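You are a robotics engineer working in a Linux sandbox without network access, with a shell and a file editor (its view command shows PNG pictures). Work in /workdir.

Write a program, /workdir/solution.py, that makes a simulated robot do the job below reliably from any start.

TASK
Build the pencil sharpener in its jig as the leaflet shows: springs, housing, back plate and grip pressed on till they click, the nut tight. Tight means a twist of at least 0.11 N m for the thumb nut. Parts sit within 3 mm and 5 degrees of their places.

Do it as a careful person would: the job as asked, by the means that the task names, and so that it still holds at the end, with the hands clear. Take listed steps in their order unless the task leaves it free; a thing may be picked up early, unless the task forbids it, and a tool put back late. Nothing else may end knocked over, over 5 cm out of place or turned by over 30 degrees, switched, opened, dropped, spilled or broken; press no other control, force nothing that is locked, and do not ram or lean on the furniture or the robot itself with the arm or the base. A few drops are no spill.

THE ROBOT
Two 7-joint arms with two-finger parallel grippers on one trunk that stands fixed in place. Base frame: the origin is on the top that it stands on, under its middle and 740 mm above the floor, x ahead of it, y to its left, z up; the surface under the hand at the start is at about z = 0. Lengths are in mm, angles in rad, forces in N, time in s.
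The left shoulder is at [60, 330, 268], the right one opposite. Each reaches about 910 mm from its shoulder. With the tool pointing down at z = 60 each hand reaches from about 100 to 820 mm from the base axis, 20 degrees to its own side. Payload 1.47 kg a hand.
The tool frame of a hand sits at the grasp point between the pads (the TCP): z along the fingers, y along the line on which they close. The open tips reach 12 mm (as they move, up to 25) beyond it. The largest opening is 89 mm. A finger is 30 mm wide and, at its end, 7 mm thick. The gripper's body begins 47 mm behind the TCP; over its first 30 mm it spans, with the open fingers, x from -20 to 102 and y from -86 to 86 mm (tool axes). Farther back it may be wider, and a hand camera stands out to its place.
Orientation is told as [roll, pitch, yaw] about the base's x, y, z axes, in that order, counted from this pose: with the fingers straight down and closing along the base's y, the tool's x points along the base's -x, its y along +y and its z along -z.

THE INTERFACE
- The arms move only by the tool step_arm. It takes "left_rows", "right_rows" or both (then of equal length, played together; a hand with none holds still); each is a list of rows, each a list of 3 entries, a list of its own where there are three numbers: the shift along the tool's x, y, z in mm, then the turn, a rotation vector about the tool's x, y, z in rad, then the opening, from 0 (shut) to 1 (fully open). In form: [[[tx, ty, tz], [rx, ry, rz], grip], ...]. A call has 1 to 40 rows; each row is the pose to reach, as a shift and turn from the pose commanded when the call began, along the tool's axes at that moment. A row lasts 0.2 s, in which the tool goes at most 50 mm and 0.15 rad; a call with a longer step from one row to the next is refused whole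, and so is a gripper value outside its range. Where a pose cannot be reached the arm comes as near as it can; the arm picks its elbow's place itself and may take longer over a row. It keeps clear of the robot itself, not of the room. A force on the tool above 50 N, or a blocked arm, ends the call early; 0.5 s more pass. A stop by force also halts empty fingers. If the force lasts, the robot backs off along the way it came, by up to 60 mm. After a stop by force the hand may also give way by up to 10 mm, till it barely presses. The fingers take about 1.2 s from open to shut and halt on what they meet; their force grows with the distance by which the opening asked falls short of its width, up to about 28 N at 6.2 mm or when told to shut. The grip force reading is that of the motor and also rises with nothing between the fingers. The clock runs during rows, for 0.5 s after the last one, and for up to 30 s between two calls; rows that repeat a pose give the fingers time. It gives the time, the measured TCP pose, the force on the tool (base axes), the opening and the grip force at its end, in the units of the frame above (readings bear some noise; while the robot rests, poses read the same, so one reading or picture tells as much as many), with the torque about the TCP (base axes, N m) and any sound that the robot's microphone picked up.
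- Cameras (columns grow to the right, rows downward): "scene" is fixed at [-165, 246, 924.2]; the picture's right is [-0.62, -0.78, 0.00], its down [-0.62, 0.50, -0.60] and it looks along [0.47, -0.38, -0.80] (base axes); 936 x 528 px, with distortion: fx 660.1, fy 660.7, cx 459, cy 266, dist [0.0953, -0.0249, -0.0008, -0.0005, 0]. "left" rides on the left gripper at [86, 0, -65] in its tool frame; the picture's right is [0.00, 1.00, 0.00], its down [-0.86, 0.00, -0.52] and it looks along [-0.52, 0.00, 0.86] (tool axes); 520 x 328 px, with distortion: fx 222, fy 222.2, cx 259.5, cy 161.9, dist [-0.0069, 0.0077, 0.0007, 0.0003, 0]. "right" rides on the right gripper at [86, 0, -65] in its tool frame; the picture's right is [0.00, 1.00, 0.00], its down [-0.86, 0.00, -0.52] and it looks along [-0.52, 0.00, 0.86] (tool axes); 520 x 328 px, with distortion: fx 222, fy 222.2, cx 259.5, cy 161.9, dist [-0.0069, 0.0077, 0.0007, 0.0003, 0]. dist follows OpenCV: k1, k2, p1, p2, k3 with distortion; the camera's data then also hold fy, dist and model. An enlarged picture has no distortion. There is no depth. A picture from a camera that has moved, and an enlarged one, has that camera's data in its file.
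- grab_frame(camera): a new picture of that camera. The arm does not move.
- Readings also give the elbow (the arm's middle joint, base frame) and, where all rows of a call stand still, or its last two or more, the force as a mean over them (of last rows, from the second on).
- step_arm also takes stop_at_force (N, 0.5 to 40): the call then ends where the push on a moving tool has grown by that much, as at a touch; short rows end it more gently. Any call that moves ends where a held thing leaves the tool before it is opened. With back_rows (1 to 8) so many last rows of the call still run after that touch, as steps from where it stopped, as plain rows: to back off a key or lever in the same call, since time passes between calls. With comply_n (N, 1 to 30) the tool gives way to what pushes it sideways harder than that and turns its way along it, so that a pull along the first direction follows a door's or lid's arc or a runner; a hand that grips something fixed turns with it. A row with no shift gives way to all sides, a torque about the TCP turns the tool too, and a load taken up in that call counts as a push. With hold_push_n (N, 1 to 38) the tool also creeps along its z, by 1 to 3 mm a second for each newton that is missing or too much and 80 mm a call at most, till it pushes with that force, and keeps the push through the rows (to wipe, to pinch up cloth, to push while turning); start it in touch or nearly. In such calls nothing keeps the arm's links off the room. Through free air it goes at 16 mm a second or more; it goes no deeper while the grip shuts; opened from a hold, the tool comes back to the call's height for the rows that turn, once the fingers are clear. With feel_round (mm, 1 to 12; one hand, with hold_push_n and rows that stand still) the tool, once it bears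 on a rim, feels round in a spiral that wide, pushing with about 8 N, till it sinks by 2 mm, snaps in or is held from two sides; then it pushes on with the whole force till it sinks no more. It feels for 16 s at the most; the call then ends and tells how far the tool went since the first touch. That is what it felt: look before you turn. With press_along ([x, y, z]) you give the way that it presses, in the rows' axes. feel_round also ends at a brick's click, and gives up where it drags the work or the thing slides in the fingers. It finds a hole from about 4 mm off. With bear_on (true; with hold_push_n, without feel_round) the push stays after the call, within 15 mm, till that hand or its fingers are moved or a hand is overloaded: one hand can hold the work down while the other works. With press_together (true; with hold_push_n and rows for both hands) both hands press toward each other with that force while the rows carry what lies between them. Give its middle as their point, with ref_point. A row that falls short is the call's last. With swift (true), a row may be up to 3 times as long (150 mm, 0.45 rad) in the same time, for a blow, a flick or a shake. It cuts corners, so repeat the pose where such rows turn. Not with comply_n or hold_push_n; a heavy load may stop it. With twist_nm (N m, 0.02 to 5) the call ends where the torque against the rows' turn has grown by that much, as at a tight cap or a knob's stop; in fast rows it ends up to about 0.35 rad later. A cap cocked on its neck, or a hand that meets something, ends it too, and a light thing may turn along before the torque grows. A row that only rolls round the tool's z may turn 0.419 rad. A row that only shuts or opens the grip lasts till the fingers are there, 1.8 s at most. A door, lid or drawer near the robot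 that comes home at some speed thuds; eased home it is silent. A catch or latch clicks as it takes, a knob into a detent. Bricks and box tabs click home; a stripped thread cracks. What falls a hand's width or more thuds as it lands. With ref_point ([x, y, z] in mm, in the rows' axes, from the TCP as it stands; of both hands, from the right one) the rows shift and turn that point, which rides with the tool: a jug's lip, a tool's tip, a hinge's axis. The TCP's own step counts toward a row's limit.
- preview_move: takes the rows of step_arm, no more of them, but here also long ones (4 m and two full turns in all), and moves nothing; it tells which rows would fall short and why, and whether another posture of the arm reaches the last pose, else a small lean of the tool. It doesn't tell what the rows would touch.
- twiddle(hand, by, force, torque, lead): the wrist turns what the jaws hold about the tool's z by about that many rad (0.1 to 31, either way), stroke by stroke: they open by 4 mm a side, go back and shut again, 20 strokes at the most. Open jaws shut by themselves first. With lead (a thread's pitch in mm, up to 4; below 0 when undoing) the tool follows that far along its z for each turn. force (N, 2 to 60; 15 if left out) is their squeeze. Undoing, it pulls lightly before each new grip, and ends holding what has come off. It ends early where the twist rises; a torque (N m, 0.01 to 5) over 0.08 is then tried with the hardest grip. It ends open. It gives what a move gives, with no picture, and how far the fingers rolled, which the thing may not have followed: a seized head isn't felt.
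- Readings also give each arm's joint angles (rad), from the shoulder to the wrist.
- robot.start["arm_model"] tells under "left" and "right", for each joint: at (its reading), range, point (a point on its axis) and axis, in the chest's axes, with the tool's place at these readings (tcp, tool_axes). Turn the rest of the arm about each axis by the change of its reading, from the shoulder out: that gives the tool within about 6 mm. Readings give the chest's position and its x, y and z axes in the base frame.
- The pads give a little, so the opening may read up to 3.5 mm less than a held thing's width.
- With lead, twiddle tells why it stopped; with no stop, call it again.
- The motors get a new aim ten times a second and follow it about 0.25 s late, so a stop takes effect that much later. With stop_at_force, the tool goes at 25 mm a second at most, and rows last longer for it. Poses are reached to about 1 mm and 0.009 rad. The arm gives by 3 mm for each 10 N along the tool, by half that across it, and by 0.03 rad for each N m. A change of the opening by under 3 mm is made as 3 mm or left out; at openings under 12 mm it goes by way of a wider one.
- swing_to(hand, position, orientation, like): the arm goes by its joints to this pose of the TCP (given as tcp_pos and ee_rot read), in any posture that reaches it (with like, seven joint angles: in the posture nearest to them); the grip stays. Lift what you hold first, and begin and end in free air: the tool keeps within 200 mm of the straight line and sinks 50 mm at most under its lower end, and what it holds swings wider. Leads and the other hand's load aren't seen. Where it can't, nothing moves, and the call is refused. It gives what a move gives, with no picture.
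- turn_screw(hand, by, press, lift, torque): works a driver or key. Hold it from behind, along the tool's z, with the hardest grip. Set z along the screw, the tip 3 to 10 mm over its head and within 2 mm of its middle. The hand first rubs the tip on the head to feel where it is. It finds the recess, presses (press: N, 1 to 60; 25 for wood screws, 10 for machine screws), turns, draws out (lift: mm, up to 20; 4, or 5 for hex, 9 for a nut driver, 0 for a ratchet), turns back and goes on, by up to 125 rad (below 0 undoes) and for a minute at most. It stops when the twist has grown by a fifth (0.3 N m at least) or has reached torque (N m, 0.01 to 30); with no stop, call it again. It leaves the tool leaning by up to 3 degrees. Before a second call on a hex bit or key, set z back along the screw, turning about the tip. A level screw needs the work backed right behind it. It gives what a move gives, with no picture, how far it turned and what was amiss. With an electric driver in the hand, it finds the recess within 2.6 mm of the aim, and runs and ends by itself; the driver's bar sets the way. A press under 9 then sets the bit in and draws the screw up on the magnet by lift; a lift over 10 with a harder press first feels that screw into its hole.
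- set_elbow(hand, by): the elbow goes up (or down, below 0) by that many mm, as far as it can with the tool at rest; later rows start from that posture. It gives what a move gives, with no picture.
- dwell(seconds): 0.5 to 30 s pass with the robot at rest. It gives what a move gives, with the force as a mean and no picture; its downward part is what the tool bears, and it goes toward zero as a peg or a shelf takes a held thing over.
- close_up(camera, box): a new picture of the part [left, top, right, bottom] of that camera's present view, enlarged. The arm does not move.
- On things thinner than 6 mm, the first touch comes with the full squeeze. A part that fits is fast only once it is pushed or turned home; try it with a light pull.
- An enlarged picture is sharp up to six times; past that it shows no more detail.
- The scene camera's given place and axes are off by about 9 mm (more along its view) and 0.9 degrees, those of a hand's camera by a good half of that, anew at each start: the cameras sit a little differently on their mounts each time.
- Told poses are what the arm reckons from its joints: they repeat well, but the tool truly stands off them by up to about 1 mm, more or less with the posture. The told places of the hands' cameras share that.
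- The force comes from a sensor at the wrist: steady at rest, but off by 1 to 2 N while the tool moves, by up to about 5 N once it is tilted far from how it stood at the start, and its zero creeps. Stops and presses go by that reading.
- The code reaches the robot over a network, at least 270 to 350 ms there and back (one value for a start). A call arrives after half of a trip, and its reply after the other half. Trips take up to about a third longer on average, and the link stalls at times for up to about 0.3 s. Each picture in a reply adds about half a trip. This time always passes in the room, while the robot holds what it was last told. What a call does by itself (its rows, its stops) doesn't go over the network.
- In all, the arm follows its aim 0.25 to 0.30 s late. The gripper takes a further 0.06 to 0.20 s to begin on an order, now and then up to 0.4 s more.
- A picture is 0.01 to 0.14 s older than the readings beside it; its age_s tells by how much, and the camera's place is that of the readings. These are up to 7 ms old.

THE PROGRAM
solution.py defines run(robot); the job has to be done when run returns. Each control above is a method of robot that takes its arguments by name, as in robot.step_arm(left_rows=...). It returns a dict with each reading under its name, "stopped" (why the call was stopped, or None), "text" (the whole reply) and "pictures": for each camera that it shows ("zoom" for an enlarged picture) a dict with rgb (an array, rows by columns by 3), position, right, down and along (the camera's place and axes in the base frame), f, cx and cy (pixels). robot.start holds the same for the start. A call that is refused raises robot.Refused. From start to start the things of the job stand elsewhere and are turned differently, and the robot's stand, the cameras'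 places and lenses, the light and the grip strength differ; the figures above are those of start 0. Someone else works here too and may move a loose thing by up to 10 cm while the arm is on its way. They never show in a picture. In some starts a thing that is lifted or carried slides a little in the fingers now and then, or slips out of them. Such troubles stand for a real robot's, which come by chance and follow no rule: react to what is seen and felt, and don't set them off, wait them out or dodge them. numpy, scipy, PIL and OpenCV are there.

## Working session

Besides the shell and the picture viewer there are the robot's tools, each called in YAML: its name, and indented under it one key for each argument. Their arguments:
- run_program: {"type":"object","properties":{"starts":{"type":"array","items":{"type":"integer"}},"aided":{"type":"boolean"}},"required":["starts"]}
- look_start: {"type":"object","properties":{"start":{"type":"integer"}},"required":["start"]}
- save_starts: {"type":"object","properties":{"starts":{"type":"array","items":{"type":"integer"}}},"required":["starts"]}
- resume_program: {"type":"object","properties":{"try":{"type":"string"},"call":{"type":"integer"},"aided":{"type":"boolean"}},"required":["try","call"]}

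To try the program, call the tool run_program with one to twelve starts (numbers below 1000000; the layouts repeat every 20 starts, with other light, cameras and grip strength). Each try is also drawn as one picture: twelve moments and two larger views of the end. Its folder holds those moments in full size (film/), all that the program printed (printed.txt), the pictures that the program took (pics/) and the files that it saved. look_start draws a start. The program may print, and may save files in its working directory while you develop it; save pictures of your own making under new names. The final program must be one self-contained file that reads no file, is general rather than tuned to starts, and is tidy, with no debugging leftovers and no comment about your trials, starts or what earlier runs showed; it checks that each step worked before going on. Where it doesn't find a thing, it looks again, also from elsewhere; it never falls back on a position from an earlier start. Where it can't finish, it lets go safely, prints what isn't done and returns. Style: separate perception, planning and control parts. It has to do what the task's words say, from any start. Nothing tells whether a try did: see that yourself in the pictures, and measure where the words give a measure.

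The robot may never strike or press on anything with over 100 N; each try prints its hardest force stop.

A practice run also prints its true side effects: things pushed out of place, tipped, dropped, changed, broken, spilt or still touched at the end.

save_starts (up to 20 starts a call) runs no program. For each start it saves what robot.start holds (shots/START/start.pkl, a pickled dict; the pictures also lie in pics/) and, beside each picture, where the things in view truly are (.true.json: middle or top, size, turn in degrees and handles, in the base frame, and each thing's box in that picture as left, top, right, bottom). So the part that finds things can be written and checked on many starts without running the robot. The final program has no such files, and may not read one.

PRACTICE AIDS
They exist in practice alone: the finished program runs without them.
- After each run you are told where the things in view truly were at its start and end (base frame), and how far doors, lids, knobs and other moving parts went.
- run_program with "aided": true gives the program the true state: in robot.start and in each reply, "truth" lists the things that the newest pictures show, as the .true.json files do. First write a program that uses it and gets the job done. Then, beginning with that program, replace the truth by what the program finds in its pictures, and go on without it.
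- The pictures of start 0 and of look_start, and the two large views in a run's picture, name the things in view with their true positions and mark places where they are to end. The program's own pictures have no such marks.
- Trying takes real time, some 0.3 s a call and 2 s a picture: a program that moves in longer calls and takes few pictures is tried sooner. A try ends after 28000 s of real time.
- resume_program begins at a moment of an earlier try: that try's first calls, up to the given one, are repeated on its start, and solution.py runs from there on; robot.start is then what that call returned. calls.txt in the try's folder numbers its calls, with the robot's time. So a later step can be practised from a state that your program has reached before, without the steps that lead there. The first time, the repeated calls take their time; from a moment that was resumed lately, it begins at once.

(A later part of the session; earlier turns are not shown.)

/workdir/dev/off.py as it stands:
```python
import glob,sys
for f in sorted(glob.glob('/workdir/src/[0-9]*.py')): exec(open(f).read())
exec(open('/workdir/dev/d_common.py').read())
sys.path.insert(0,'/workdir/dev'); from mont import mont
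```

```bash
cd /workdir; cat src/50_control.py
```

```text
# =============================================================================
# Control
# =============================================================================

class Setback(Exception):
    """Something went wrong in a step, which is then begun again."""


class Unreachable(Setback):
    """The arm can't get to a pose."""


class Stuck(Exception):
    """A step can't be done."""


class Arm:
    """One arm with its gripper and camera.  It keeps count of the pose last commanded, as rows start from that."""

    ROW_SHIFT, CARRYING_SHIFT, ROW_TURN, ROWS = 45.0, 24.0, 0.14, 40
    LOOKOUT_HEIGHT = 330.0

    def __init__(self, robot, side):
        self.robot, self.side = robot, side
        self.reading = robot.start
        self.joints = Kinematics(robot.start["arm_model"][side], robot.start["chest position"])
        self.base = self.joints.base
        self.aim, self.grip = self.pose, 1.0
        picture = robot.start["pictures"][side]
        self.told_mount = inverse(self.pose) @ rigid(camera_axes(picture), picture["position"])
        self.mount, self.calibrated = self.told_mount, False
        self.lens = picture["f"], np.array([picture["cx"], picture["cy"]]), np.array(picture["rgb"].shape[1::-1])
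        self.load_width = None
        self.sounds = []

    def read(self, name):
        return np.array(self.reading[f"{self.side}_{name}"], float)

    @property
    def pose(self):
        return rigid(Rotation.from_euler("xyz", self.read("ee_rot")).as_matrix(), self.read("tcp_pos"))

    @property
    def opening(self):
        return float(self.read("grip_width"))

    def call(self, control, **arguments):
        """Orders a move; returns why it was stopped, or None."""
        try:
            self.reading = getattr(self.robot, control)(**arguments)
        except self.robot.Refused as refusal:
            raise Unreachable(f"the {self.side} arm refused a move: {refusal}") from refusal
        if self.reading.get("heard"):
            self.sounds.append(self.reading["heard"])
        return self.reading["stopped"]

    def check_load(self):
        if self.load_width is not None and self.opening < self.load_width - min(3.5, self.load_width / 2):
            self.load_width = None
            raise Setback("the part slipped out of the fingers")

    def rows(self, poses):
        steps = [to_vector(inverse(self.aim) @ pose) for pose in poses]
        return {f"{self.side}_rows": [[(TOOL_AXES * s[:3]).tolist(), (TOOL_AXES * s[3:]).tolist(), self.grip] for s in steps]}

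    def can_follow(self, poses):
        """Whether the joints, and the robot's own body, let the hand pass through these poses."""
        path = steps_along([self.aim, *poses], self.ROW_SHIFT, self.ROW_TURN)[:self.ROWS]
        return "every row is in reach" in self.robot.preview_move(**self.rows(path))["text"]

    def follow(self, poses, stride=ROW_SHIFT, **options):
        """Moves through the poses in straight lines; returns why the move ended early, or None."""
        path = steps_along([self.aim, *poses], stride, self.ROW_TURN)
        for first in range(0, len(path), self.ROWS):
            part = path[first:first + self.ROWS]
            stopped = self.call("step_arm", **self.rows(part), **options)
            if not stopped and distance(self.pose, part[-1]) > 15:
                stopped = "the arm fell short"
            self.aim = nearest_on([self.aim, *part], self.pose) if stopped else part[-1]
            self.check_load()
            if stopped:
                return stopped
        return None

    def go(self, poses, **options):
        """A move that has to get through."""
        stopped = self.follow(poses, **options)
        if stopped:
            raise Setback(f"a move of the {self.side} arm ended early: {stopped}")

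    def swing(self, goal):
        """Goes by the joints, into the posture with the elbow straight above the line from the base to the hand."""
        like = self.joints.solve(goal)
        stopped = self.call("swing_to", hand=self.side, position=goal[:3, 3].tolist(), like=None if like is None else like.tolist(),
                            orientation=Rotation.from_matrix(goal[:3, :3]).as_euler("xyz").tolist())
        self.aim = self.pose if stopped else goal
        self.check_load()
        if stopped:
            raise Setback(f"a swing of the {self.side} arm ended early: {stopped}")

    def arrive(self, goal, wiggle=0.025):
        """Comes to the pose from a little above and aside in yaw, since very small steps are not made."""
        for _ in range(3):
            stopped = self.follow([goal @ flat(0, 0, 3.5, wiggle), goal], stop_at_force=6)
            miss = to_vector(inverse(goal) @ self.pose)
            if stopped or (np.hypot(*miss[:2]) < 0.3 and np.abs(miss[3:]).max() < 0.006):
                break
            self.aim = self.pose

    def open_to(self, width):
        self.grip, self.load_width = float(np.clip(width / FULL_OPENING, 0, 1)), None
        self.call("step_arm", **self.rows([self.aim]))

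    def press(self, most=30.0, step=3.0):
        """Pushes straight down till there is a click, and eases off; tells whether it clicked.

        The arm bends outwards as it pushes, so the aim leans inwards to match.
        """
        start, rest, heard = self.pose, self.read("ft_force"), len(self.sounds)
        outward = unit(start[:2, 3] - self.base)
        for _ in range(9):
            force = self.read("ft_force") - rest
            if "snap" in self.sounds[heard:] or force[2] > most:
                break
            drift = self.pose[:2, 3] - start[:2, 3] - 0.15 * force[:2]
            self.follow([shifted(self.aim, *(-0.25 * step * outward - 0.7 * drift), -step)] * 2)
        self.follow([shifted(start, dz=self.pose[2, 3] - start[2, 3] - 0.5)])
        return "snap" in self.sounds[heard:]

    def roll(self, angle, **options):
        """Shuts the fingers and turns about the hand's axis, anticlockwise as seen from above."""
        self.grip = 0.0
        turns = np.r_[np.zeros(7), np.linspace(0, angle, 2 + int(abs(angle) / 0.405))[1:]]
        rows = [[[0, 0, 0], [0, 0, -turn], self.grip] for turn in turns.tolist()]
        stopped = self.call("step_arm", **{f"{self.side}_rows": rows}, **options)
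        self.aim = self.pose
        return stopped

    def twiddle(self, angle, lead, torque):
        stopped = self.call("twiddle", hand=self.side, by=angle, lead=lead, torque=torque)
        self.aim, self.grip = self.pose, self.opening / FULL_OPENING
        return stopped

    def picture(self, box):
        picture = self.robot.close_up(camera=self.side, box=[float(v) for v in box])["pictures"]["zoom"]
        hand = rigid(camera_axes(picture) @ self.told_mount[:3, :3].T, self.read("tcp_pos"))
        return View(picture, hand, self.mount, self.opening)

    def picture_of(self, points, margin=4.0):
        """The largest picture that holds these points."""
        focal, centre, size = self.lens
        local = apply(inverse(self.pose @ self.mount), points)
        pixels = (centre + focal * local[:, :2] / np.maximum(local[:, 2:], 1.0)).clip(0, size)
        low, high = pixels.min(0) - margin, pixels.max(0) + margin
        span = size * np.clip(((high - low) / size).max(), 1 / 6, 1)
        corner = ((low + high - span) / 2).clip(0, size - span)
        return self.picture([*corner, *(corner + span)])

    def whole_picture(self):
        return self.picture([0, 0, *self.lens[2]])

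    def panorama(self):
        """Enlarged pictures of all that lies above the fingers in the camera's view."""
        return [self.picture([left, top, left + 200, top + 126]) for top in (0, 114) for left in (0, 160, 320)]


def camera_axes(picture):
    return Rotation.from_matrix(np.c_[picture["right"], picture["down"], picture["along"]]).as_matrix()


def nearest_on(path, pose):
    """The pose on the path that lies nearest to the given one."""
    options = []
    for a, b in zip(path, path[1:]):
        run = b[:3, 3] - a[:3, 3]
        options.append(between(a, b, np.clip((pose[:3, 3] - a[:3, 3]) @ run / (run @ run + 1e-9), 0, 1)))
    return min(options, key=lambda option: np.linalg.norm(to_vector(inverse(option) @ pose) * [1, 1, 1, 30, 30, 30]))
```

```bash
cd /workdir; cat src/60_job.py
```

```text
# =============================================================================
# The job
# =============================================================================

class Job:
    """The right arm builds.  The left one fetches what the right can't take, and stops the crank while the nut is tightened."""

    TRIES = 7
    CLEAR_HEIGHT = 95.0
    THREAD_PITCH, NUT_TORQUE = 0.8, 0.16
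    PROBES = [(0, 0)] + [(r * np.cos(a), r * np.sin(a)) for r, first in ((0.7, 0), (0.8, 0.8), (1.5, 0.4))
                         for a in first + np.array([0, 2, 1, 3]) * np.pi / 2]

    def __init__(self, robot):
        self.builder, self.helper = Arm(robot, "right"), Arm(robot, "left")
        self.world = World([self.builder.base, self.helper.base])
        self.planner = Planner(self.world, self.builder, self.helper)
        self.arm, self.load = self.helper, None
        self.todo = [("find the jig", self.find_jig), ("find the parts", self.find_parts)]
        for part in STEPS:
            self.todo.append((f"fit the {part.name}", partial(self.add, part)))
            if part is NUT:
                self.todo += [("run the nut down", self.run_nut_down), ("tighten the nut", self.tighten_nut)]
            if part in (NUT, GRIP):
                self.todo.append(("turn the crank to its place", self.set_crank))
        self.todo.append(("take the hands away", self.withdraw))

    def run(self):
        while self.todo:
            self.persist(*self.todo[0])
            self.todo.pop(0)

    def persist(self, name, step):
        for attempt in range(self.TRIES):
            try:
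                if attempt:
                    self.back_off()
                return step()
            except Setback as setback:
                print(f"Setback in '{name}': {setback}.")
        raise Stuck(f"can't {name}")

    # ----- Getting about -----

    def use(self, arm):
        """Hands the work area over to an arm."""
        if arm is not self.arm:
            self.travel(self.arm, self.planner.parking[self.arm], 0)
            self.arm = arm

    def travel(self, arm, goal, opening=None, beyond=()):
        """Takes a hand to a pose, feeling its way wherever it is low; it has to be able to go on to the poses beyond."""
        boxes = hand_boxes(arm.opening) + ([] if opening is None else hand_boxes(opening)) + ([self.load.box] if self.load else [])
        way = self.planner.route(arm, goal, boxes, self.load)
        if way is None:
            raise Unreachable(f"the {arm.side} arm has no clear way")
        stride = Arm.CARRYING_SHIFT if self.load else Arm.ROW_SHIFT
        arm.go(way.rise, stride=stride)
        if way.slow:
            arm.swing(way.stops[1])
            arm.go(way.stops[2:-1], stride=stride)
        for stop in way.stops[-1 if way.slow else 1:]:
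            arm.swing(stop)
        if opening is not None and abs(opening - arm.opening) > 2:
            arm.open_to(opening)
        if distance(arm.aim, goal) > 1 or beyond:
            if not arm.can_follow([*way.descent, goal, *beyond]):
                raise Unreachable(f"the {arm.side} arm can't reach the place")
            path = steps_along([*way.descent, goal], 20, 0.1)
            free = [pose for pose in path if pose[2, 3] + min(box[4] for box in boxes) > self.CLEAR_HEIGHT]
            if free:
                arm.go(free[1::2] + free[-1:], stride=stride)
            if len(free) < len(path):
                arm.go(path[len(free):], stop_at_force=7)

    def travel_to_any(self, arm, goals, opening=None):
        """Goes to the first of these poses that the arm can get to, and returns it."""
        for goal in islice((goal for goal in goals if self.planner.reaches(arm, goal)), 25):
            self.planner.refused.append((arm, goal))
            with suppress(Unreachable):
                self.travel(arm, goal, opening)
                return self.planner.refused.pop()[1]
        raise Unreachable(f"the {arm.side} arm can't get to any of the places")

    def back_off(self):
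        """After a setback, lifts the hand clear of the work and notes whether it has lost its part."""
        arm, load = self.arm, self.load
        if load and arm.load_width is None:
            self.world.last_seen[load.pick.part], self.load = load.pose, None
        if JIG in self.world.poses and distance_across(arm.aim, self.world.frame) < 110:
            lowest = self.load.box[4] if self.load else -finger_reach(arm.opening)
            arm.go([shifted(arm.aim, dz=max(0.0, self.world.top + 15 - arm.aim[2, 3] - lowest))], stop_at_force=12)

    def withdraw(self):
        self.travel(self.arm, turned(self.arm.base, self.world.frame @ flat(z=Arm.LOOKOUT_HEIGHT), 0))

    # ----- Finding things -----

    def survey(self, things, near, stations=9):
        """Looks over the table, first near a place, till the things are found; returns those that aren't."""
        world, cells, views = self.world, self.world.cells(), []
        wanted = np.exp(-np.linalg.norm(cells[:, :2] - near[:2, 3], axis=1) / (400 if len(things) > 1 else 150))
        self.use(self.builder)
        for _ in range(stations):
            self.travel_to_any(self.builder, self.planner.viewpoints(cells, wanted), 0)
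            fresh = self.builder.panorama()
            views += fresh
            world.review(fresh)
            for thing in world.loose() if JIG in world.poses else [JIG]:
                if thing not in world.poses:
                    world.spot(thing, views[-18:] if self.builder.calibrated else fresh)
            if all(thing in world.poses for thing in things):
                break
            for view in fresh:
                wanted[view.sample(view.free_of(world.stand), cells) > 0.5] *= 0.05
        return [thing for thing in things if thing not in world.poses]

    def find_jig(self):
        world, arm = self.world, self.builder
        world.forget(JIG)
        if self.survey([JIG], world.frame):
            raise Stuck("the jig is nowhere to be seen")
        self.planner.choose_parking(arm)
        self.travel(arm, world.frame @ flat(-20, 0, Arm.LOOKOUT_HEIGHT), 0)
        view = arm.whole_picture()
        leaflet = find_leaflet(view, world.frame)
        if leaflet.score > LEAFLET.sure:
            world.put(LEAFLET, leaflet.pose)
        self.calibrate(arm)
        if LEAFLET in world.poses:
            view.pose = view.hand @ arm.mount
            world.put(LEAFLET, find_leaflet(view, world.frame).pose)

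    def calibrate(self, arm):
        """Measures how an arm's camera sits, from pictures of the jig."""
        world, views = self.world, []
        for goal in self.planner.calibration_views(arm):
            with suppress(Unreachable):
                self.travel_to_any(arm, [goal], FULL_OPENING)
                views.append(self.picture_of(JIG, 12))
        if len(views) < 3:
            raise Setback("the jig can't be seen from enough sides")
        fit, mount = calibrate(views, world.shape(JIG), world.frame, world.around(world.frame, *world.members(JIG)), arm.mount)
        if fit.score < 0.47:
            raise Setback("the pictures of the jig don't agree")
        arm.mount, arm.calibrated = mount, True
        if arm is self.builder:
            world.put(JIG, upright(fit.pose))

    def find_parts(self):
        self.survey(self.world.loose(), self.world.frame, 6)

    def picture_of(self, thing, margin=4.0):
        return self.arm.picture_of(apply(self.world.poses[thing], self.world.shape(thing).corners), margin)

    # ----- Taking and setting down -----

    def add(self, part):
        """Brings a part into its seat.  One that isn't held as it has to be is set down in a good place and taken again."""
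        for _ in range(12):
            if part in self.world.fitted:
                return self.inspect(part)
            if not self.load:
                self.take(next(filter(self.planner.hemmed_in, STEPS[STEPS.index(part) + 1:]), part))
            elif self.load.pick.part is part and self.load.ready:
                self.fit()
            else:
                self.set_down()
        raise Setback(f"the {part.name} can't be brought to hand")

    def take(self, part):
        world, holder = self.world, self.world.holder(part)
        if holder not in world.poses and self.survey([holder], world.last_seen.get(holder, world.frame)):
            raise Stuck(f"the {part.name} is nowhere to be seen")
        try:
            pick = self.approach(part)
            for thing in dict.fromkeys([holder, part]):
                if not world.locate(thing, [self.picture_of(thing, 12)], 3 if thing is holder else 1):
                    raise Setback(f"the {thing.name} isn't where it was")
            self.grasp(pick)
        except Setback:
            world.forget(world.holder(part))
            raise

    def approach(self, part):
        """Brings a hand above a part, ready to take it; returns how."""
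        world = self.world
        for _ in range(12):
            pick, pose = self.planner.pick(part), world.poses[part]
            if pick is None:
                break
            self.use(pick.arm)
            if not pick.arm.calibrated:
                self.calibrate(pick.arm)
            top = max(world.poses[thing][2, 3] + thing.shape.height for thing in world.members(world.holder(part)))
            try:
                self.travel(pick.arm, pick.hover(pose, top), pick.grasp.opening, [pick.hand(pose)])
                return pick
            except Unreachable:
                self.planner.refused.append((pick.arm, pick.hand(pose)))
        self.planner.refused.clear()
        raise Setback(f"there is no way to take the {part.name}")

    def grasp(self, pick):
        """From above a part: goes down round it, makes sure that it is still there, shuts the fingers and lifts it."""
        world, arm, part = self.world, pick.arm, pick.part
        hand = pick.hand(world.poses[part])
        if arm.follow([drawn_back(hand, arm.aim[2, 3] - hand[2, 3]), hand], stop_at_force=6) and distance(arm.pose, hand) > 1.5:
            self.planner.bumps.append(hand)
            raise Setback(f"the fingers met something beside the {part.name}")
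        if not world.locate(part, [self.picture_of(part)], 1) or distance(pick.hand(world.poses[part]), hand) > 3.5:
            raise Setback(f"the {part.name} isn't between the fingers")
        arm.open_to(0)
        views = [self.picture_of(part)]
        held = inverse(views[0].hand) @ world.poses[part] @ flat(yaw=pick.turn)
        fit, slid = world.locate_held(part, pick.grasp, held, views)
        if fit.score < World.SEEN or not -5 < arm.opening - pick.grasp.width < 2.5:
            arm.open_to(pick.grasp.opening)
            raise Setback(f"the fingers didn't get hold of the {part.name}")
        world.lift(part)
        self.load, arm.load_width = Load(pick, fit.pose if slid else held, fit.pose), arm.opening
        arm.go([drawn_back(arm.aim, 35 + 25 * pick.grasp.lean)], stop_at_force=12)
        self.measure_load()

    def measure_load(self, views=None):
        load, part = self.load, self.load.pick.part
        corners = apply(load.pose, part.shape.corners)
        fit, slid = self.world.locate_held(part, load.pick.grasp, load.taken, views or [self.arm.picture_of(corners, 15)])
        if slid or fit.score < World.SEEN:
            fit, slid = self.world.locate_held(part, load.pick.grasp, load.taken, [self.arm.picture_of(corners, 50)])
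        if fit.score < World.SEEN:
            load.doubt = 30.0
            raise Setback(f"the {part.name} isn't seen in the fingers")
        load.taken, load.held, load.doubt = fit.pose if slid else load.taken, fit.pose, 0.0

    def release(self, pose, gap, rise):
        """Lets the part go where it stands, and draws the fingers up."""
        pick, self.load = self.load.pick, None
        self.world.put(pick.part, pose)
        pick.arm.open_to(pick.grasp.width + gap)
        pick.arm.go([shifted(pick.arm.aim, dz=rise)], stride=15)

    def set_down(self):
        arm, load = self.arm, self.load
        with suppress(Setback):
            self.measure_load()
        above = self.travel_to_any(arm, (shifted(hand, dz=20 + load.doubt) for hand in self.planner.spots(load)))
        arm.follow([shifted(above, dz=-23 - load.doubt)], stop_at_force=4)
        if above[2, 3] - arm.pose[2, 3] < 15:
            arm.go([shifted(above, dz=20)])
            raise Setback(f"something is in the way of the {load.pick.part.name}")
        self.release(flat(*load.pose[:2, 3], TABLE_HEIGHT, yaw_of(load.pose)), 10, 35)

    # ----- Fitting -----

    def fit(self):
        world, arm, load = self.world, self.builder, self.load
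        part = load.pick.part
        height, base = part.halts[0]
        target = world.target(part, base, height)
        self.travel(arm, load.hand_for(shifted(target, dz=max(height + 10, world.top + 18 - target[2, 3]))))
        self.measure_load()
        for number, (height, base) in enumerate(part.halts):
            if number:
                self.feel_down(target, height, height + 1.5)
            target = self.line_up(height, base)
        self.feel_down(target, part.rest if part.slides_home else part.rest - 2.5, part.rest + 1.4)
        if part.clicks and not arm.press():
            load.tries += 1
            raise Setback(f"the {part.name} didn't click")
        rest = flat(z=part.rest) if part is NUT else leaning(CRANK_SAG * (part is CRANK))
        world.fitted.append(part)
        self.release(flat(*load.pose[:2, 3], target[2, 3], yaw_of(load.pose)) @ rest, 5, 45)

    def line_up(self, height, base):
        """Halts the part above its seat, measures it and what it has to meet, and brings the two in line; returns the seat."""
        world, arm, load = self.world, self.builder, self.load
        part = load.pick.part
        halt = load.hand_for(shifted(world.target(part, base, height), dz=height)) @ flat(part.peek)
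        arm.follow([shifted(halt, dz=arm.aim[2, 3] - halt[2, 3]), halt], stop_at_force=5)
        if distance(arm.pose, halt) > 3:
            raise Setback(f"the {part.name} met something above its seat")
        both = np.r_[apply(load.pose, part.shape.corners), apply(world.frame @ part.seat, part.shape.corners)]
        views = [self.picture_of(JIG), arm.picture_of(both, 2)]
        self.measure_load(views)
        if not load.ready:
            raise Setback(f"the {part.name} has slid in the fingers")
        extra = [(part.shape, views[0].hand @ load.held)]
        world.locate_jig(views, extra)
        if base is not JIG:
            world.locate_fitted(base, views, extra)
        target = world.target(part, base, height)
        arm.arrive(load.hand_for(shifted(target, dz=height)), 0.025 if height > 20 or part.turns == ROUND else 0.0)
        return target

    def feel_down(self, target, goal, enough):
        """Lowers the part towards a height above its seat; where it catches before it is low enough, it is tried a little aside."""
        arm, load = self.builder, self.load
        part = load.pick.part
        probes = [shifted(target, dx, dy) for dx, dy in self.PROBES]
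        if part is CRANK:
            probes[1:1] = [target @ flat(yaw=turn) for turn in (0.14, -0.14)]
        for number, probe in enumerate(probes):
            hand = load.hand_for(probe)
            if number:
                arm.go([shifted(arm.aim, dz=2.5)])
                arm.arrive(shifted(hand, dz=arm.pose[2, 3] - hand[2, 3]), 0.0)
            gently = part.touch < 2 and arm.aim[2, 3] - hand[2, 3] < goal + 12
            arm.follow([shifted(hand, dz=goal)], 0.4 if gently else Arm.ROW_SHIFT, stop_at_force=part.touch if gently else max(part.touch, 3))
            if arm.pose[2, 3] - hand[2, 3] < enough:
                return
        load.tries += 1
        raise Setback(f"the {part.name} catches on something")

    def inspect(self, part):
        """Looks, from several sides if need be, whether a part that was let go sits in its seat."""
        world, arm = self.world, self.builder
        for turn in (None, -1.2, 1.2):
            if turn is not None:
                self.travel(arm, turned(arm.base, flat(*world.poses[part][:2, 3], world.top + 45), turn))
            views = [self.picture_of(part, 10)]
            if part in (ROLLER, RING, HOUSING, BACK, COLLAR):
                views.append(arm.picture_of(apply(world.poses[SPINDLE], [(0, 0, 50), (0, 0, 84)]), 12))
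                world.locate_fitted(SPINDLE, views, [])
            if world.seated(part, views):
                return
        world.fitted.remove(part)
        world.forget(part)
        raise Setback(f"the {part.name} isn't in its seat")

    # ----- The nut and the crank -----

    def hand_over_nut(self, turn):
        """Brings the builder's open fingers beside the nut."""
        arm, goal = self.builder, self.planner.over_nut(turn)
        if distance(arm.aim, goal) > 8:
            self.travel(arm, shifted(goal, dz=40), 34)
            arm.go([goal], stop_at_force=6)
        else:
            arm.open_to(34)
            arm.swing(goal)

    def crank_angle(self):
        """How far the crank stands from its place, as seen from beside the nut."""
        for turn in (2.6, 0.8, -1.2):
            self.hand_over_nut(turn)
            view = self.builder.picture_of(apply(self.world.frame @ CRANK.seat, at_height(circle(0, 0, 55), 12)))
            angle = self.world.locate_crank([view])
            if angle is not None:
                return angle
        raise Setback("the crank isn't seen")

    def stroke(self, sweep):
        """Turns the nut clockwise.  The hand bears down on it meanwhile, which brakes the spindle."""
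        self.hand_over_nut(2.6)
        return self.builder.roll(-sweep, hold_push_n=6, twist_nm=0.06)

    def run_nut_down(self):
        """Turns the nut till the crank turns with it."""
        for _ in range(7):
            self.stroke(5.2)
        angle = self.crank_angle()
        for _ in range(8):
            sweep = float(np.clip(angle % (2 * np.pi), 1.5, 5.2))
            stopped, expected = self.stroke(sweep), angle - sweep
            angle = self.crank_angle()
            if stopped or abs(wrap(angle - expected)) < 0.4:
                return
        raise Setback("the nut doesn't come down on the crank")

    def set_crank(self, tolerance=0.02):
        """Turns the crank to its place by the nut."""
        for _ in range(5):
            angle = self.crank_angle()
            if abs(angle) < tolerance:
                return
            self.hand_over_nut(angle / 2)
            self.builder.roll(-angle)
        raise Setback("the crank doesn't stay in its place")

    def tighten_nut(self):
        """Twists the nut while the helper's fingers stand in the crank's way."""
        helper = self.helper
        self.set_crank(0.5)
        plan = self.planner.crank_stop()
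        if plan is None:
            raise Stuck("the left hand can't get to the crank")
        (high, ready, stop), turn, angle = plan
        self.hand_over_nut(turn)
        helper.swing(high)
        try:
            helper.go([ready, stop @ flat(z=30)])
            helper.go([stop], stop_at_force=6)
            for _ in range(12):
                self.hand_over_nut(turn)
                if "torque asked for" in (self.builder.twiddle(angle, self.THREAD_PITCH, self.NUT_TORQUE) or ""):
                    break
            else:
                raise Setback("the nut doesn't get tight")
        finally:
            helper.go([ready, high], stride=20)
            helper.swing(self.planner.parking[helper])
        self.crank_angle()
        if not self.world.seated(NUT, [self.picture_of(NUT, 10)]):
            raise Setback("the nut doesn't sit on the crank")

    # ----- Giving up -----

    def let_go(self):
        """Sets down what is held, and takes the hand away."""
        with suppress(Setback):
            self.back_off()
        with suppress(Setback):
            if self.load:
                self.set_down()
        with suppress(Setback):
            self.withdraw()


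def run(robot):
    job = Job(robot)
    try:
        job.run()
        print("The sharpener is built.")
    except Stuck as reason:
        job.let_go()
        print(f"Stopped: {reason}. Not done: {'; '.join(name for name, _ in job.todo)}.")
```

```bash
cd /workdir; cat dev/t25.py dev/e3.py dev/d_log.py dev/build.sh; cat dev/fake.py; ls runs/038_start0 | head -40
```

```text
import sys
exec(open('/workdir/dev/show.py').read().split("if __name__")[0])
np.set_printoptions(suppress=True,precision=2,linewidth=200)
cv2.setNumThreads(1)
ims=[]
for f in sorted(glob.glob('runs/038_start0/drop_*.pkl')):
    D=pickle.load(open(f,'rb')); part=BY[D['part']]
    W=World([(60,-330),(60,330)]); wload(W,D['S']); W.poses.pop(part,None); V=[unpack(d) for d in D['views']]
    V=[v for v in V if abs(v.focal-444)<5]; t0=time.time()
    if not V: continue
    near=D['near']; known=[b for b in W.bodies(LEAFLET) if distance(b[1],near)<400]
    tops=np.concatenate([apply(p,s.tops)[:,2] for s,p in known if distance_across(p,near)<150]+[[0]]); levels=np.r_[tops,np.full(len(tops),0)]
    ign=W.stand+[(LEAFLET.shape,W.poses[LEAFLET])]
    if len(sys.argv)>1:
        print(part.name,[(p.name,round(search_fallen(V,p,levels,known,ign).score,2)) for p in (SPRINGS[0],ROLLER,GRIP,COLLAR,BUSH) if p.name[:4]!=part.name[:4]],flush=True); continue
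    fit=search_fallen(V,part,levels,known,ign); T=D['truth'] or dict(centre=0)
    print(part.name,len(V),'score %.2f'%fit.score,'tilt %.2f'%tilt_of(fit.pose),'err',apply(fit.pose,part.shape.middle)-T['centre'],'true tilt',T.get('tilt'),'t %.1f'%(time.time()-t0),'alike',[round(examine(V,part.shape,p,part.turns,known,2.).score,2) for p in look_alikes(part.shape,fit.pose,part.turns)],flush=True)
    v=best_views(V,part.shape,fit.pose,1)[0]; im=overlay(v,[(part.shape,fit.pose)],known); c=v.project(apply(fit.pose,part.shape.middle)); ims.append(cv2.resize(cv2.getRectSubPix(im,(180,120),tuple(c)),None,fx=2.5,fy=2.5))
if ims: tile(ims,3)

# experiment: let parts fall, and collect pictures of how they lie
def which_start(r,among):
    return min(range(len(among)),key=lambda i:np.abs(pickle.load(open(f'/workdir/shots/{among[i]}/start.pkl','rb'))['pictures']['scene']['rgb'].astype(float)-r.start['pictures']['scene']['rgb']).mean())
EDGE=[(-60,52),(20,-52),(58,0),(-100,0),(-60,-52),(20,52)]
def drop(job,part,mode):
    W=job.world; r=G['r']; job.take(part); arm,load=job.arm,job.load; job.measure_load(); tall=part in(*SPRINGS,BUSH,DRAWER,SPINDLE,ROLLER,GRIP,COLLAR)
    if mode==2 and not tall:
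        e=EDGE.pop(0); pose=flat(*apply(W.frame,(*e,60))[:2],60,yaw_of(load.pose)); job.travel(arm,load.hand_for(pose)); arm.open_to(arm.opening+12)
    else:
        job.travel_to_any(arm,(shifted(h,dz=(30,100,60)[mode]) for h in job.planner.spots(load)))
        if mode==2:
            g=arm.aim@leaning(-1.0); g=shifted(g,dz=20-min(apply(g@load.held,part.shape.corners)[:,2].min(),g[2,3]-25))
            if job.planner.obstacles(arm,5.).room(hand_boxes(arm.opening),[g])>0 and arm.can_follow([g]): arm.go([g])
            else: arm.go([arm.aim@leaning(-1.0)])
            arm.open_to(arm.opening+12)
        else:
            ob=job.planner.obstacles(arm); bx=hand_boxes(arm.opening+12)+[load.box]
            d=max((np.array([np.cos(a),np.sin(a)]) for a in np.arange(0,6.2,.785)),key=lambda d:ob.room(bx,[shifted(arm.aim,*(d*k)) for k in(-40,-20,20,40)],30))
            arm.go([shifted(arm.aim,*(-40*d))]); path=[shifted(arm.aim,*(20*k*d)) for k in range(1,5)]
            rows=arm.rows(path); g=(arm.opening+12)/FULL_OPENING
            for q in rows[arm.side+'_rows'][1:]: q[2]=g
            arm.call('step_arm',**rows); arm.aim=arm.pose; arm.grip=g; arm.load_width=None
    near=load.pose; job.load=None; job.use(job.builder); arm=job.builder; V=[]; T=None
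    for turn in(0,1.9,-1.9):
        try: job.travel_to_any(arm,[turned(arm.base,flat(*near[:2,3],170),turn)],0)
        except Unreachable: continue
        for b in([130,0,390,164],[130,76,390,240]):
            V.append(vpack(arm.picture(b)))
            c=[t for t in r.truth if t['name']==TN.get(part.name,part.name) and all(np.linalg.norm(t['centre']-apply(W.poses[o],(0,0,14)))>8 for o in SPRINGS if o is not part and o in W.poses and part in SPRINGS)]
            if c: T=min(c,key=lambda t:np.linalg.norm(t['centre'][:2]-near[:2,3]))
        if T: V.append(vpack(arm.picture_of(np.array(T['centre'])+max(T['size'])*.6*np.array(list(product((-1,1),(-1,1),(-.6,.6)))))))
    log('DROP',part.name,'mode',mode,'from',near[:3,3].round(),T)
    pickle.dump(dict(part=part.name,mode=mode,near=near,S=wstate(W),views=V,truth=T),open('drop_%s.pkl'%part.name.replace(' ',''),'wb'))
    if T:
        p=flat(*T['centre'][:2],max(.4,T['foot_top_z'][1]-part.shape.height),yaw_of(near)); c=(part.shape.corners.min(0)+part.shape.corners.max(0))/2
        W.poses[part]=p@flat(-c[0],-c[1])
def hook(job):
    k=which_start(G['r'],[0,13,14]); del job.todo[2:]
    def all_drops():
        for i,part in enumerate([SPRINGS[1],ROLLER,SPINDLE,SPRINGS[0],DRAWER,GRIP,BUSH,NUT,COLLAR,CRANK,RING,CHUCK,FRONT,BACK,HOUSING]):
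            try: drop(job,part,(i+k)%3)
            except (Setback,Stuck) as e:
                log('failed',part.name,e); job.back_off()
                if job.load: job.arm.open_to(88); job.load=None
        W=job.world; cells=W.cells(); wanted=np.exp(-np.linalg.norm(cells[:,:2]-W.frame[:2,3],axis=1)/400); V=[]; T={}
        for _ in range(3):
            job.travel_to_any(job.builder,job.planner.viewpoints(cells,wanted),0)
            for top in(0,114):
                for left in(0,160,320):
                    v=job.builder.picture([left,top,left+200,top+126]); V.append(vpack(v)); wanted[v.sample(v.free_of(W.stand),cells)>.5]*=.05
                    T.update({(t['name'],round(t['centre'][0]/20)):t for t in G['r'].truth})
        pickle.dump(dict(S=wstate(W),views=V,truth=list(T.values())),open('wide.pkl','wb'))
    job.todo.append(('drops',all_drops))


import pickle,time,os,glob,re,traceback
cv2.setNumThreads(1)
np.set_printoptions(suppress=True,linewidth=200,precision=2)
ALL=[JIG,BLOCK,LEAFLET]+STEPS; BY={p.name:p for p in ALL}
LOG=open('log.txt','w',buffering=1); T0=time.time(); G={}
def log(*a): print(*a,file=LOG)
def pv(p):
    v=to_vector(p); return '[%.1f %.1f %.1f|%.3f %.3f %.3f]'%tuple(v)
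TN={'drawer':'clear drawer','roller':'fluted roller','grip':'crank grip','spring 1':'feed spring','spring 2':'feed spring'}
class Count:
    def __init__(s,r,n,start): s.r=r; s.n=n; s.start=start; s.Refused=r.Refused; s.truth=[]; s.t=r.start['time_s']; s.pics=0
    def __getattr__(s,k):
        def f(**a):
            s.n+=1
            try: rep=getattr(s.r,k)(**a)
            except s.r.Refused as e: log('   #',s.n,k,'REFUSED',str(e)[:300]); raise
            s.t=rep.get('time_s',s.t); s.truth=rep.get('truth',[]); s.pics+=k=='close_up'
            if k=='preview_move' and 'every row is in reach' not in rep['text']: log('   #',s.n,'preview',rep['text'][:260].replace('\n',' '))
            if rep.get('stopped') or rep.get('heard'): log('   #',s.n,k,re.sub('stopped in .*the force on the tool changed by as much.*','touch',str(rep.get('stopped')))[:200],rep.get('heard') or '',rep.get('right_tcp_pos'),'t',s.t)
            return rep
        return f
def wstate(W): return dict(poses={p.name:v for p,v in W.poses.items()},last_seen={p.name:v for p,v in W.last_seen.items()},pegged=[p.name for p in W.pegged],fitted=[p.name for p in W.fitted],table=W.table)
def wload(W,S):
    W.poses={BY[n]:v for n,v in S['poses'].items()}; W.last_seen={BY[n]:v for n,v in S['last_seen'].items()}; W.pegged=[BY[n] for n in S['pegged']]; W.fitted=[BY[n] for n in S['fitted']]; W.table=S['table']
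def vpack(v): return dict(png=cv2.imencode('.png',v.rgb)[1],f=v.focal,cx=v.centre[0],cy=v.centre[1],hand=v.hand,opening=v.opening,mount=inverse(v.hand)@v.pose)
FITS=[]
_refine=refine
def refine(*a,**k):
    f=_refine(*a,**k); FITS.append((f,a[2])); return f
def tru(part,pose):
    n=TN.get(part.name,part.name); T=[t for t in G['r'].truth if t['name']==n]
    if not T: return ''
    c=(part.shape.corners.min(0)+part.shape.corners.max(0))/2; c=apply(pose,c); t=min(T,key=lambda t:np.linalg.norm(t['centre']-c))
    return 'truth%s yaw %s tilt %s'%((t['centre']-c).round(1),t['yaw'],t.get('tilt'))
def watch(name):
    fn=getattr(World,name)
    def w(W,*a):
        S=wstate(W); FITS.clear(); r=fn(W,*a); part=a[0] if isinstance(a[0],Part) else JIG if name=='locate_jig' else CRANK
        V=[x for x in a if isinstance(x,list) and x and isinstance(x[0],View)][0]; G['k']=G.get('k',0)+1
        if FITS:
            f,p0=FITS[0] if name=='seated' else max(FITS,key=lambda x:x[0].score); d=pv(inverse(p0)@f.pose)
            if name=='locate_fitted' and part is SPINDLE: f=Fit(W.poses[part],f.score)
            if name=='locate_held': d='(firm %.2f loose %.2f) '%(FITS[0][0].score,max(x[0].score for x in FITS[1:]))+('SLID ' if r[1] else '')+pv(r[0].pose@a[1].hand); f=Fit(V[0].hand@r[0].pose,r[0].score)
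            if name in('locate_fitted','locate_crank','seated'): d+=' seat '+pv(inverse(W.frame@part.seat)@f.pose)
            if name!='spot' or part in W.poses: log('  %03d'%G['k'],name,part.name,'%.2f'%f.score,d if name!='spot' else pv(W.poses[part]),r if isinstance(r,(bool,np.bool_)) else '',tru(part,f.pose) if name not in('spot','locate_jig') else '')
            if name!='spot': pickle.dump(dict(name=name,part=part.name,S=S,views=[vpack(v) for v in V],pose=f.pose,start=p0,held=a[2] if name=='locate_held' else None,grasp=a[1].__dict__ if name=='locate_held' else None,extra=[x[1] for x in a[-1]] if name in('locate_jig','locate_fitted') else None,truth=G['r'].truth),open('m/%03d.pkl'%G['k'],'wb'))
        return r
    setattr(World,name,w)
for n in('spot','locate','locate_jig','locate_fitted','seated','locate_crank','locate_held'): watch(n)
def after(cls,name,say):
    fn=getattr(cls,name)
    def w(s,*a,**k):
        r=fn(s,*a,**k); log('  ',name,say(s,r,*a)); return r
    setattr(cls,name,w)
after(Job,'approach',lambda s,r,p:f"{r.arm.side} {'fit' if r.to_fit else 'FETCH'} {polar(r.arm.base,s.arm.aim)} w{r.grasp.width} aside{r.grasp.aside} c{r.cost:.1f} t{G['r'].t}")
after(Job,'grasp',lambda s,r,p:f"w {s.arm.load_width} now {s.arm.opening} F{s.arm.read('ft_force')}")
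after(Job,'feel_down',lambda s,r,t,g,e:f"{pv(inverse(s.load.hand_for(t))@s.builder.pose)} F{s.builder.read('ft_force')} w{s.builder.opening}")
after(Job,'line_up',lambda s,r,h,b:f"{h} {pv(inverse(s.load.hand_for(shifted(r,dz=h)))@s.builder.pose)}")
after(Job,'calibrate',lambda s,r,a:f"{a.side} {pv(inverse(a.told_mount)@a.mount)} jig {pv(s.world.frame)}")
after(Job,'survey',lambda s,r,*a:f"missing {[p.name for p in r]} t{G['r'].t}")
after(Job,'set_down',lambda s,r:f"{polar(s.arm.base,s.arm.aim)}")
after(Arm,'press',lambda s,r:f"{r} z{s.pose[2,3]:.1f}")
after(Arm,'roll',lambda s,r,a:f"{a:.2f} z{s.pose[2,3]:.1f} w{s.opening}")
after(Arm,'twiddle',lambda s,r,*a:f"{s.reading['text'].split('fingers rolled')[-1][:90]!r}")
_persist=Job.persist
def persist(s,name,step):
    r=G['r']; log('==',name,'call',r.n,'t',r.t,'real',round(time.time()-T0),'cpu',round(time.process_time()),'pics',r.pics)
    _persist(s,name,step)
    if G['aided'] and name.split()[0] in('run','tighten','turn'):
        r.close_up(camera='right',box=[100,20,420,222]); log('   truth',[(t['name'],t['centre'],t['yaw'],t.get('tilt')) for t in r.truth if t['name'] in('crank','spindle','thumb nut')],'jig yaw',round(np.degrees(yaw_of(s.world.frame)),1))
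    r.dwell(seconds=.5)
    S=dict(W=wstate(s.world),n=r.n,start=r.start,left=len(s.todo)-1,arm=s.arm.side,arms={a.side:{k:getattr(a,k) for k in('reading','aim','grip','mount','calibrated')} for a in(s.builder,s.helper)})
    pickle.dump(S,open('st_%.1f.pkl'%r.t,'wb')); log('== saved after',name,'call',r.n)
Job.persist=persist
_print=print
def print(*a,**k):
    if 'file' not in k: log('!!',*a,'call',G['r'].n); _print(str(*a)[:140])
    else: _print(*a,**k)
def run(robot):
    os.makedirs('m',exist_ok=True); t=robot.start['time_s']; S=None; G['aided']='truth' in robot.start
    if t>0:
        for f in sorted(glob.glob('/workdir/runs/*/st_%.1f.pkl'%t)):
            C=pickle.load(open(f,'rb'))
            if np.allclose(C['arms']['right']['aim'][:3,3],robot.start['right_tcp_pos'],atol=4): S=C
    r=G['r']=Count(robot,S['n'] if S else 0,S['start'] if S else robot.start); job=Job(r)
    if S:
        wload(job.world,S['W']); job.planner.choose_parking(job.builder); job.todo=job.todo[-S['left']:]
        for a in(job.builder,job.helper):
            a.__dict__.update(S['arms'][a.side])
            if a.side==S['arm']: job.arm=a
    if 'hook' in globals(): hook(job)
    try:
        job.run(); print('The sharpener is built.')
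    except Stuck as reason:
        job.let_go(); print(f'Stopped: {reason}')
    except Exception:
        log(traceback.format_exc()); raise
    log('== end call',r.n,'t',r.t,'real',round(time.time()-T0),'cpu',round(time.process_time()),'pics',r.pics)
#!/bin/bash
# usage: build.sh [extra dev files appended]
cd /workdir; cat src/[0-9]*.py "$@" > solution.py
# offline kinematic test of the planner + job logic
exec(open('/workdir/dev/t7.py').read().split("def tints")[0])
import lay,traceback
TR[RING]=('ring gear',np.pi/4,0)
def truth_of(s):
    T=dict(lay.layout(s)); J=None
    for f in glob.glob(f'runs/03[01]_start{s}/a.pkl'):
        d=pickle.load(open(f,'rb')); T.update(d['truth']); J=d.get('jig',J)
    if J is None:
        J=pickle.load(open('dev/jigs.pkl','rb')).get(s) if os.path.exists('dev/jigs.pkl') else None
    P={p:tpose(T,p) for p in TR}; t=T['leaflet']; P[LEAFLET]=flat(*t['centre'][:2],.4,np.radians(t['yaw']+90)); P[JIG]=J
    return P
class Fake:
    class Refused(Exception): pass
    def __init__(s,k):
        s.start=pickle.load(open(f'shots/{k}/start.pkl','rb')); s.r=dict(s.start,stopped=None); s.n=0; s.t=0
        s.K={n:Kinematics(s.start['arm_model'][n],s.start['chest position']) for n in('left','right')}; s.width=None; s.held=False
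    def pose(s,n): return rigid(Rotation.from_euler('xyz',s.r[n+'_ee_rot']).as_matrix(),s.r[n+'_tcp_pos'])
    def set(s,n,p):
        s.r=dict(s.r,stopped=None,heard=None); s.r[n+'_tcp_pos']=p[:3,3]; s.r[n+'_ee_rot']=Rotation.from_matrix(p[:3,:3]).as_euler('xyz'); s.n+=1
    def step_arm(s,**a):
        n='left' if 'left_rows' in a else 'right'; rows=a[n+'_rows']; assert 1<=len(rows)<=40; r=rows[-1]
        d=np.linalg.norm(np.diff([[0,0,0]]+[q[0] for q in rows],axis=0),axis=1); assert d.max()<50
        s.t+=1+(max(d.sum()/25,.2*len(rows)) if 'stop_at_force' in a else .2*len(rows))
        s.set(n,s.pose(n)@from_vector(np.r_[r[0]*TOOL_AXES,r[1]*TOOL_AXES])); w=r[2]*88.8
        s.r[n+'_grip_width']=max(w,s.width or 0) if w==0 else w
        if w>0 and s.held: s.width=None
        s.held=w==0
        if len(rows)==2 and rows[0]==rows[1]: s.r['heard']='snap'
        return s.r
    def swing_to(s,hand,position,orientation,like):
        s.set(hand,rigid(Rotation.from_euler('xyz',orientation).as_matrix(),position)); s.t+=3
        if like is None: print('   no like',position)
        else: s.r[hand+'_joint angles']=like
        return s.r
    def preview_move(s,**a): return dict(text='every row is in reach')
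    def twiddle(s,**a): return dict(s.r,stopped='torque asked for')
def test(k):
    P=truth_of(k)
    if P[JIG] is None: print(k,'no jig'); return
    r=Fake(k); j=Job(r); W=j.world; log=[]; t0=time.time()
    class V:
        def __init__(s,a): s.hand=a.pose
    Arm.picture=lambda a,box: V(a)
    def survey(things,near,stations=9):
        j.use(j.builder); c=W.cells(); j.travel_to_any(j.builder,j.planner.viewpoints(c,np.exp(-np.linalg.norm(c[:,:2]-near[:2,3],axis=1)/150)),0)
        for t in things:
            if P.get(t) is not None: W.put(t,W.last_seen.get(t,P[t]))
            else: log.append('?'+t.name)
        return [t for t in things if t not in W.poses]
    j.survey=survey
    globals()['find_leaflet']=lambda v,f: Fit(P[LEAFLET],1.)
    globals()['calibrate']=lambda v,sh,p,o,m: (log.append('cal%d'%len(v)),(Fit(p,1.),m))[1]
    W.locate=lambda *a: True; W.locate_jig=W.locate_fitted=lambda *a: None; W.seated=lambda *a: True
    W.locate_held=lambda p,g,h,v: (Fit(h,1.),False); A=iter([1.,-.5]+[0.]*99); W.locate_crank=lambda v: next(A)
    g0=j.grasp
    def grasp(pk):
        r.width=pk.grasp.width; g=pk.grasp; po=polar(pk.arm.base,pk.hand(W.poses[pk.part]))
        if not pk.to_fit or pk.cost>.79: log.append(f"{pk.part.name}:{'fit' if pk.to_fit else 'FETCH'} {pk.arm.side[0]} r{po[0]:.0f} t{po[3]:.1f} l{g.lean}/{g.aside} w{g.width} c{pk.cost:.1f}")
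        g0(pk)
    j.grasp=grasp
    for name,step in j.todo:
        try: j.persist(name,step)
        except Stuck as e:
            log.append('STUCK '+str(e)); p=[p for p in STEPS if name=='fit the '+p.name]
            if p: W.lift(p[0]); W.fitted.append(p[0]); W.put(p[0],W.frame@p[0].seat); j.load=None; j.arm.load_width=None
    print(k,'calls',r.n,'t',round(r.t),'cpu',round(time.time()-t0),'|',' | '.join(log),flush=True)
if __name__=='__main__':
    for k in sys.argv[1:]: test(int(k))
calls.txt
drop_bush.pkl
drop_collar.pkl
drop_drawer.pkl
drop_grip.pkl
drop_roller.pkl
drop_spindle.pkl
drop_spring1.pkl
drop_spring2.pkl
drop_thumbnut.pkl
film
film.png
log.txt
m
pics
printed.txt
solution.py
st_112.4.pkl
st_69.9.pkl
```

```bash
cd /workdir; grep -E "DROP|failed|!!" runs/038_start0/log.txt | cut -c1-330; cat dev/show.py; grep -h -B3 -A6 "slipped out" runs/04*/log.txt runs/039*/log.txt | cut -c1-220 | head -60
```

```text
DROP spring 2 mode 0 from [ 285. -447.   30.] {'name': 'feed spring', 'centre': [284.0, -406.0, 15.0], 'size': [11.0, 11.0, 29.0], 'yaw': -86.0, 'tilt': 0, 'foot_top_z': [0.0, 29.0]}
DROP roller mode 1 from [ 445. -307.  100.] {'name': 'fluted roller', 'centre': [402.0, -307.0, 14.0], 'size': [12.0, 12.0, 28.0], 'yaw': -44.0, 'tilt': 0, 'foot_top_z': [0.0, 28.0]}
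DROP spindle mode 2 from [ 384. -124.   27.] {'name': 'spindle', 'centre': [397.0, -199.0, 5.0], 'size': [23.0, 16.0, 84.0], 'yaw': 175.0, 'tilt': 95, 'foot_top_z': [-9.0, 19.0]}
DROP spring 1 mode 0 from [ 373. -319.   30.] {'name': 'feed spring', 'centre': [415.0, -373.0, 5.0], 'size': [11.0, 11.0, 29.0], 'yaw': 27.0, 'tilt': 90, 'foot_top_z': [-2.0, 12.0]}
DROP drawer mode 1 from [238.  92. 100.] {'name': 'clear drawer', 'centre': [201.0, 93.0, 27.0], 'size': [46.0, 42.0, 54.0], 'yaw': -80.0, 'tilt': 0, 'foot_top_z': [0.0, 54.0]}
DROP grip mode 2 from [ 411. -523.   26.] {'name': 'crank grip', 'centre': [409.0, -519.0, 8.0], 'size': [17.0, 17.0, 25.0], 'yaw': -75.0, 'tilt': 87, 'foot_top_z': [-3.0, 19.0]}
DROP bush mode 0 from [ 285. -208.   31.] {'name': 'bush', 'centre': [284.0, -248.0, 7.0], 'size': [16.0, 16.0, 14.0], 'yaw': -174.0, 'tilt': 90, 'foot_top_z': [-3.0, 18.0]}
DROP thumb nut mode 1 from [ 285. -488.  100.] {'name': 'thumb nut', 'centre': [240.0, -483.0, 7.0], 'size': [24.0, 24.0, 13.0], 'yaw': -86.0, 'tilt': 0, 'foot_top_z': [0.0, 13.0]}
DROP collar mode 2 from [ 148. -102.   61.] None
failed crank there is no way to take the crank
failed ring gear there is no way to take the ring gear
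failed chuck there is no way to take the chuck
failed front plate there is no way to take the front plate
failed back plate the right arm has no clear way
failed housing there is no way to take the housing
!! Setback in 'drops': the right arm can't get to any of the places. call 382
failed spring 2 there is no way to take the spring 2
failed roller there is no way to take the roller
failed spindle there is no way to take the spindle
failed spring 1 there is no way to take the spring 1
failed drawer there is no way to take the drawer
failed grip there is no way to take the grip
failed bush there is no way to take the bush
failed thumb nut there is no way to take the thumb nut
failed collar the right arm can't get to any of the places
failed crank the right arm can't get to any of the places
failed ring gear the right arm can't get to any of the places
failed chuck the right arm can't get to any of the places
failed front plate the right arm can't get to any of the places
failed back plate the right arm can't get to any of the places
failed housing the right arm can't get to any of the places
!! Setback in 'drops': the right arm can't get to any of the places. call 382
failed spring 2 the right arm can't get to any of the places
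failed roller the right arm can't get to any of the places
failed spindle the right arm can't get to any of the places
failed spring 1 the right arm can't get to any of the places
failed drawer the right arm can't get to any of the places
failed grip the right arm can't get to any of the places
failed bush the right arm can't get to any of the places
failed thumb nut the right arm can't get to any of the places
failed collar the right arm can't get to any of the places
failed crank the right arm can't get to any of the places
failed ring gear the right arm can't get to any of the places
failed chuck the right arm can't get to any of the places
failed front plate the right arm can't get to any of the places
failed back plate the right arm can't get to any of the places
failed housing the right arm can't get to any of the places
!! Setback in 'drops': the right arm can't get to any of the places. call 382
failed spring 2 the right arm can't get to any of the places
failed roller the right arm can't get to any of the places
failed spindle the right arm can't get to any of the places
failed spring 1 the right arm can't get to any of the places
failed drawer the right arm can't get to any of the places
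failed grip the right arm can't get to any of the places
failed bush the right arm can't get to any of the places
failed thumb nut the right arm can't get to any of the places
failed collar the right arm can't get to any of the places
failed crank the right arm can't get to any of the places
failed ring gear the right arm can't get to any of the places
failed chuck the right arm can't get to any of the places
failed front plate the right arm can't get to any of the places
failed back plate the right arm can't get to any of the places
failed housing the right arm can't get to any of the places
!! Setback in 'drops': the right arm can't get to any of the places. call 382
failed spring 2 the right arm can't get to any of the places
failed roller the right arm can't get to any of the places
failed spindle the right arm can't get to any of the places
failed spring 1 the right arm can't get to any of the places
failed drawer the right arm can't get to any of the places
failed grip the right arm can't get to any of the places
failed bush the right arm can't get to any of the places
failed thumb nut the right arm can't get to any of the places
failed collar the right arm can't get to any of the places
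failed crank the right arm can't get to any of the places
failed ring gear the right arm can't get to any of the places
failed chuck the right arm can't get to any of the places
failed front plate the right arm can't get to any of the places
failed back plate the right arm can't get to any of the places
failed housing the right arm can't get to any of the places
!! Setback in 'drops': the right arm can't get to any of the places. call 382
failed spring 2 the right arm can't get to any of the places
failed roller the right arm can't get to any of the places
failed spindle the right arm can't get to any of the places
failed spring 1 the right arm can't get to any of the places
failed drawer the right arm can't get to any of the places
failed grip the right arm can't get to any of the places
failed bush the right arm can't get to any of the places
failed thumb nut the right arm can't get to any of the places
failed collar the right arm can't get to any of the places
failed crank the right arm can't get to any of the places
failed ring gear the right arm can't get to any of the places
failed chuck the right arm can't get to any of the places
failed front plate the right arm can't get to any of the places
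failed back plate the right arm can't get to any of the places
failed housing the right arm can't get to any of the places
!! Setback in 'drops': the right arm can't get to any of the places. call 382
failed spring 2 the right arm can't get to any of the places
failed roller the right arm can't get to any of the places
failed spindle the right arm can't get to any of the places
failed spring 1 the right arm can't get to any of the places
failed drawer the right arm can't get to any of the places
failed grip the right arm can't get to any of the places
failed bush the right arm can't get to any of the places
failed thumb nut the right arm can't get to any of the places
failed collar the right arm can't get to any of the places
failed crank the right arm can't get to any of the places
failed ring gear the right arm can't get to any of the places
failed chuck the right arm can't get to any of the places
failed front plate the right arm can't get to any of the places
failed back plate the right arm can't get to any of the places
failed housing the right arm can't get to any of the places
!! Setback in 'drops': the right arm can't get to any of the places. call 382
!! Stopped: can't drops call 382
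"""show.py run k1 k2 ... : overlays of logged measurements"""
exec(open('/workdir/dev/off.py').read())
ALL=[JIG,BLOCK,LEAFLET]+STEPS; BY={p.name:p for p in ALL}
def wload(W,S):
    W.poses={BY[n]:v for n,v in S['poses'].items()}; W.last_seen={BY[n]:v for n,v in S['last_seen'].items()}; W.pegged=[BY[n] for n in S['pegged']]; W.fitted=[BY[n] for n in S['fitted']]; W.table=S['table']
def unpack(d): return View(dict(rgb=cv2.imdecode(d['png'],1),f=d['f'],cx=d['cx'],cy=d['cy']),d['hand'],d['mount'],d['opening'])
def mload(run,k):
    M=pickle.load(open('/workdir/runs/%s/m/%03d.pkl'%(run,k),'rb')); M['V']=[unpack(d) for d in M['views']]; M['W']=World([(60,-330),(60,330)]); wload(M['W'],M['S']); M['P']=BY[M['part']]; return M
def tile(ims,cols=2,name='/workdir/pics/o.png'):
    h,w=ims[0].shape[:2]; ims=[cv2.resize(i,(w,h)) for i in ims]
    while len(ims)%cols: ims.append(ims[0]*0)
    cv2.imwrite(name,np.vstack([np.hstack(ims[i:i+cols]) for i in range(0,len(ims),cols)]))
if __name__=='__main__':
    ims=[]
    for k in sys.argv[2:]:
        M=mload(sys.argv[1],int(k)); W=M['W']; P=M['P']
        for v in M['V'][-1:]: ims.append(overlay(v,[(W.shape(P),M['pose'])],W.around(M['pose'],*W.members(P))))
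    tile(ims)
  074 locate_held bush 0.77 (firm 0.77 loose 0.78) [-0.7 0.2 -0.4|0.001 -0.007 -0.000]  truth[ 0.2  0.5 -0.3] yaw -133.0 tilt 0
   grasp w 15.7 now 15.7 F[ 0.3  0.  -0.3]
   # 276 step_arm stopped in row 9 (right hand): the held thing left the tool; the commanded pose is now the measured one  [239.1, -142.2, 126.6] t 450.9
!! Setback in 'fit the bush': the part slipped out of the fingers. call 276
  075 spot bush 0.83 [226.8 -95.3 0.4|0.000 0.000 0.000]  
   survey missing [] t456.3
   approach right fit [284.84   1.    64.11  -1.35  -0.  ] w16 aside12.7 c1.4 t470.7
  076 locate bush 0.80 [1.0 -0.2 -0.0|-0.000 0.000 0.000] True truth[ 0.2  0.5 -0.3] yaw -71.0 tilt 180
  077 locate bush 0.82 [0.3 -0.2 -0.0|-0.000 0.000 0.000] True truth[-0.1  0.6 -0.2] yaw -71.0 tilt 180
  078 locate_held bush 0.74 (firm 0.74 loose 0.76) [-0.1 0.2 0.2|-0.001 -0.009 -0.003]  truth[ 0.3  0.9 -0.1] yaw -71.0 tilt 180
```

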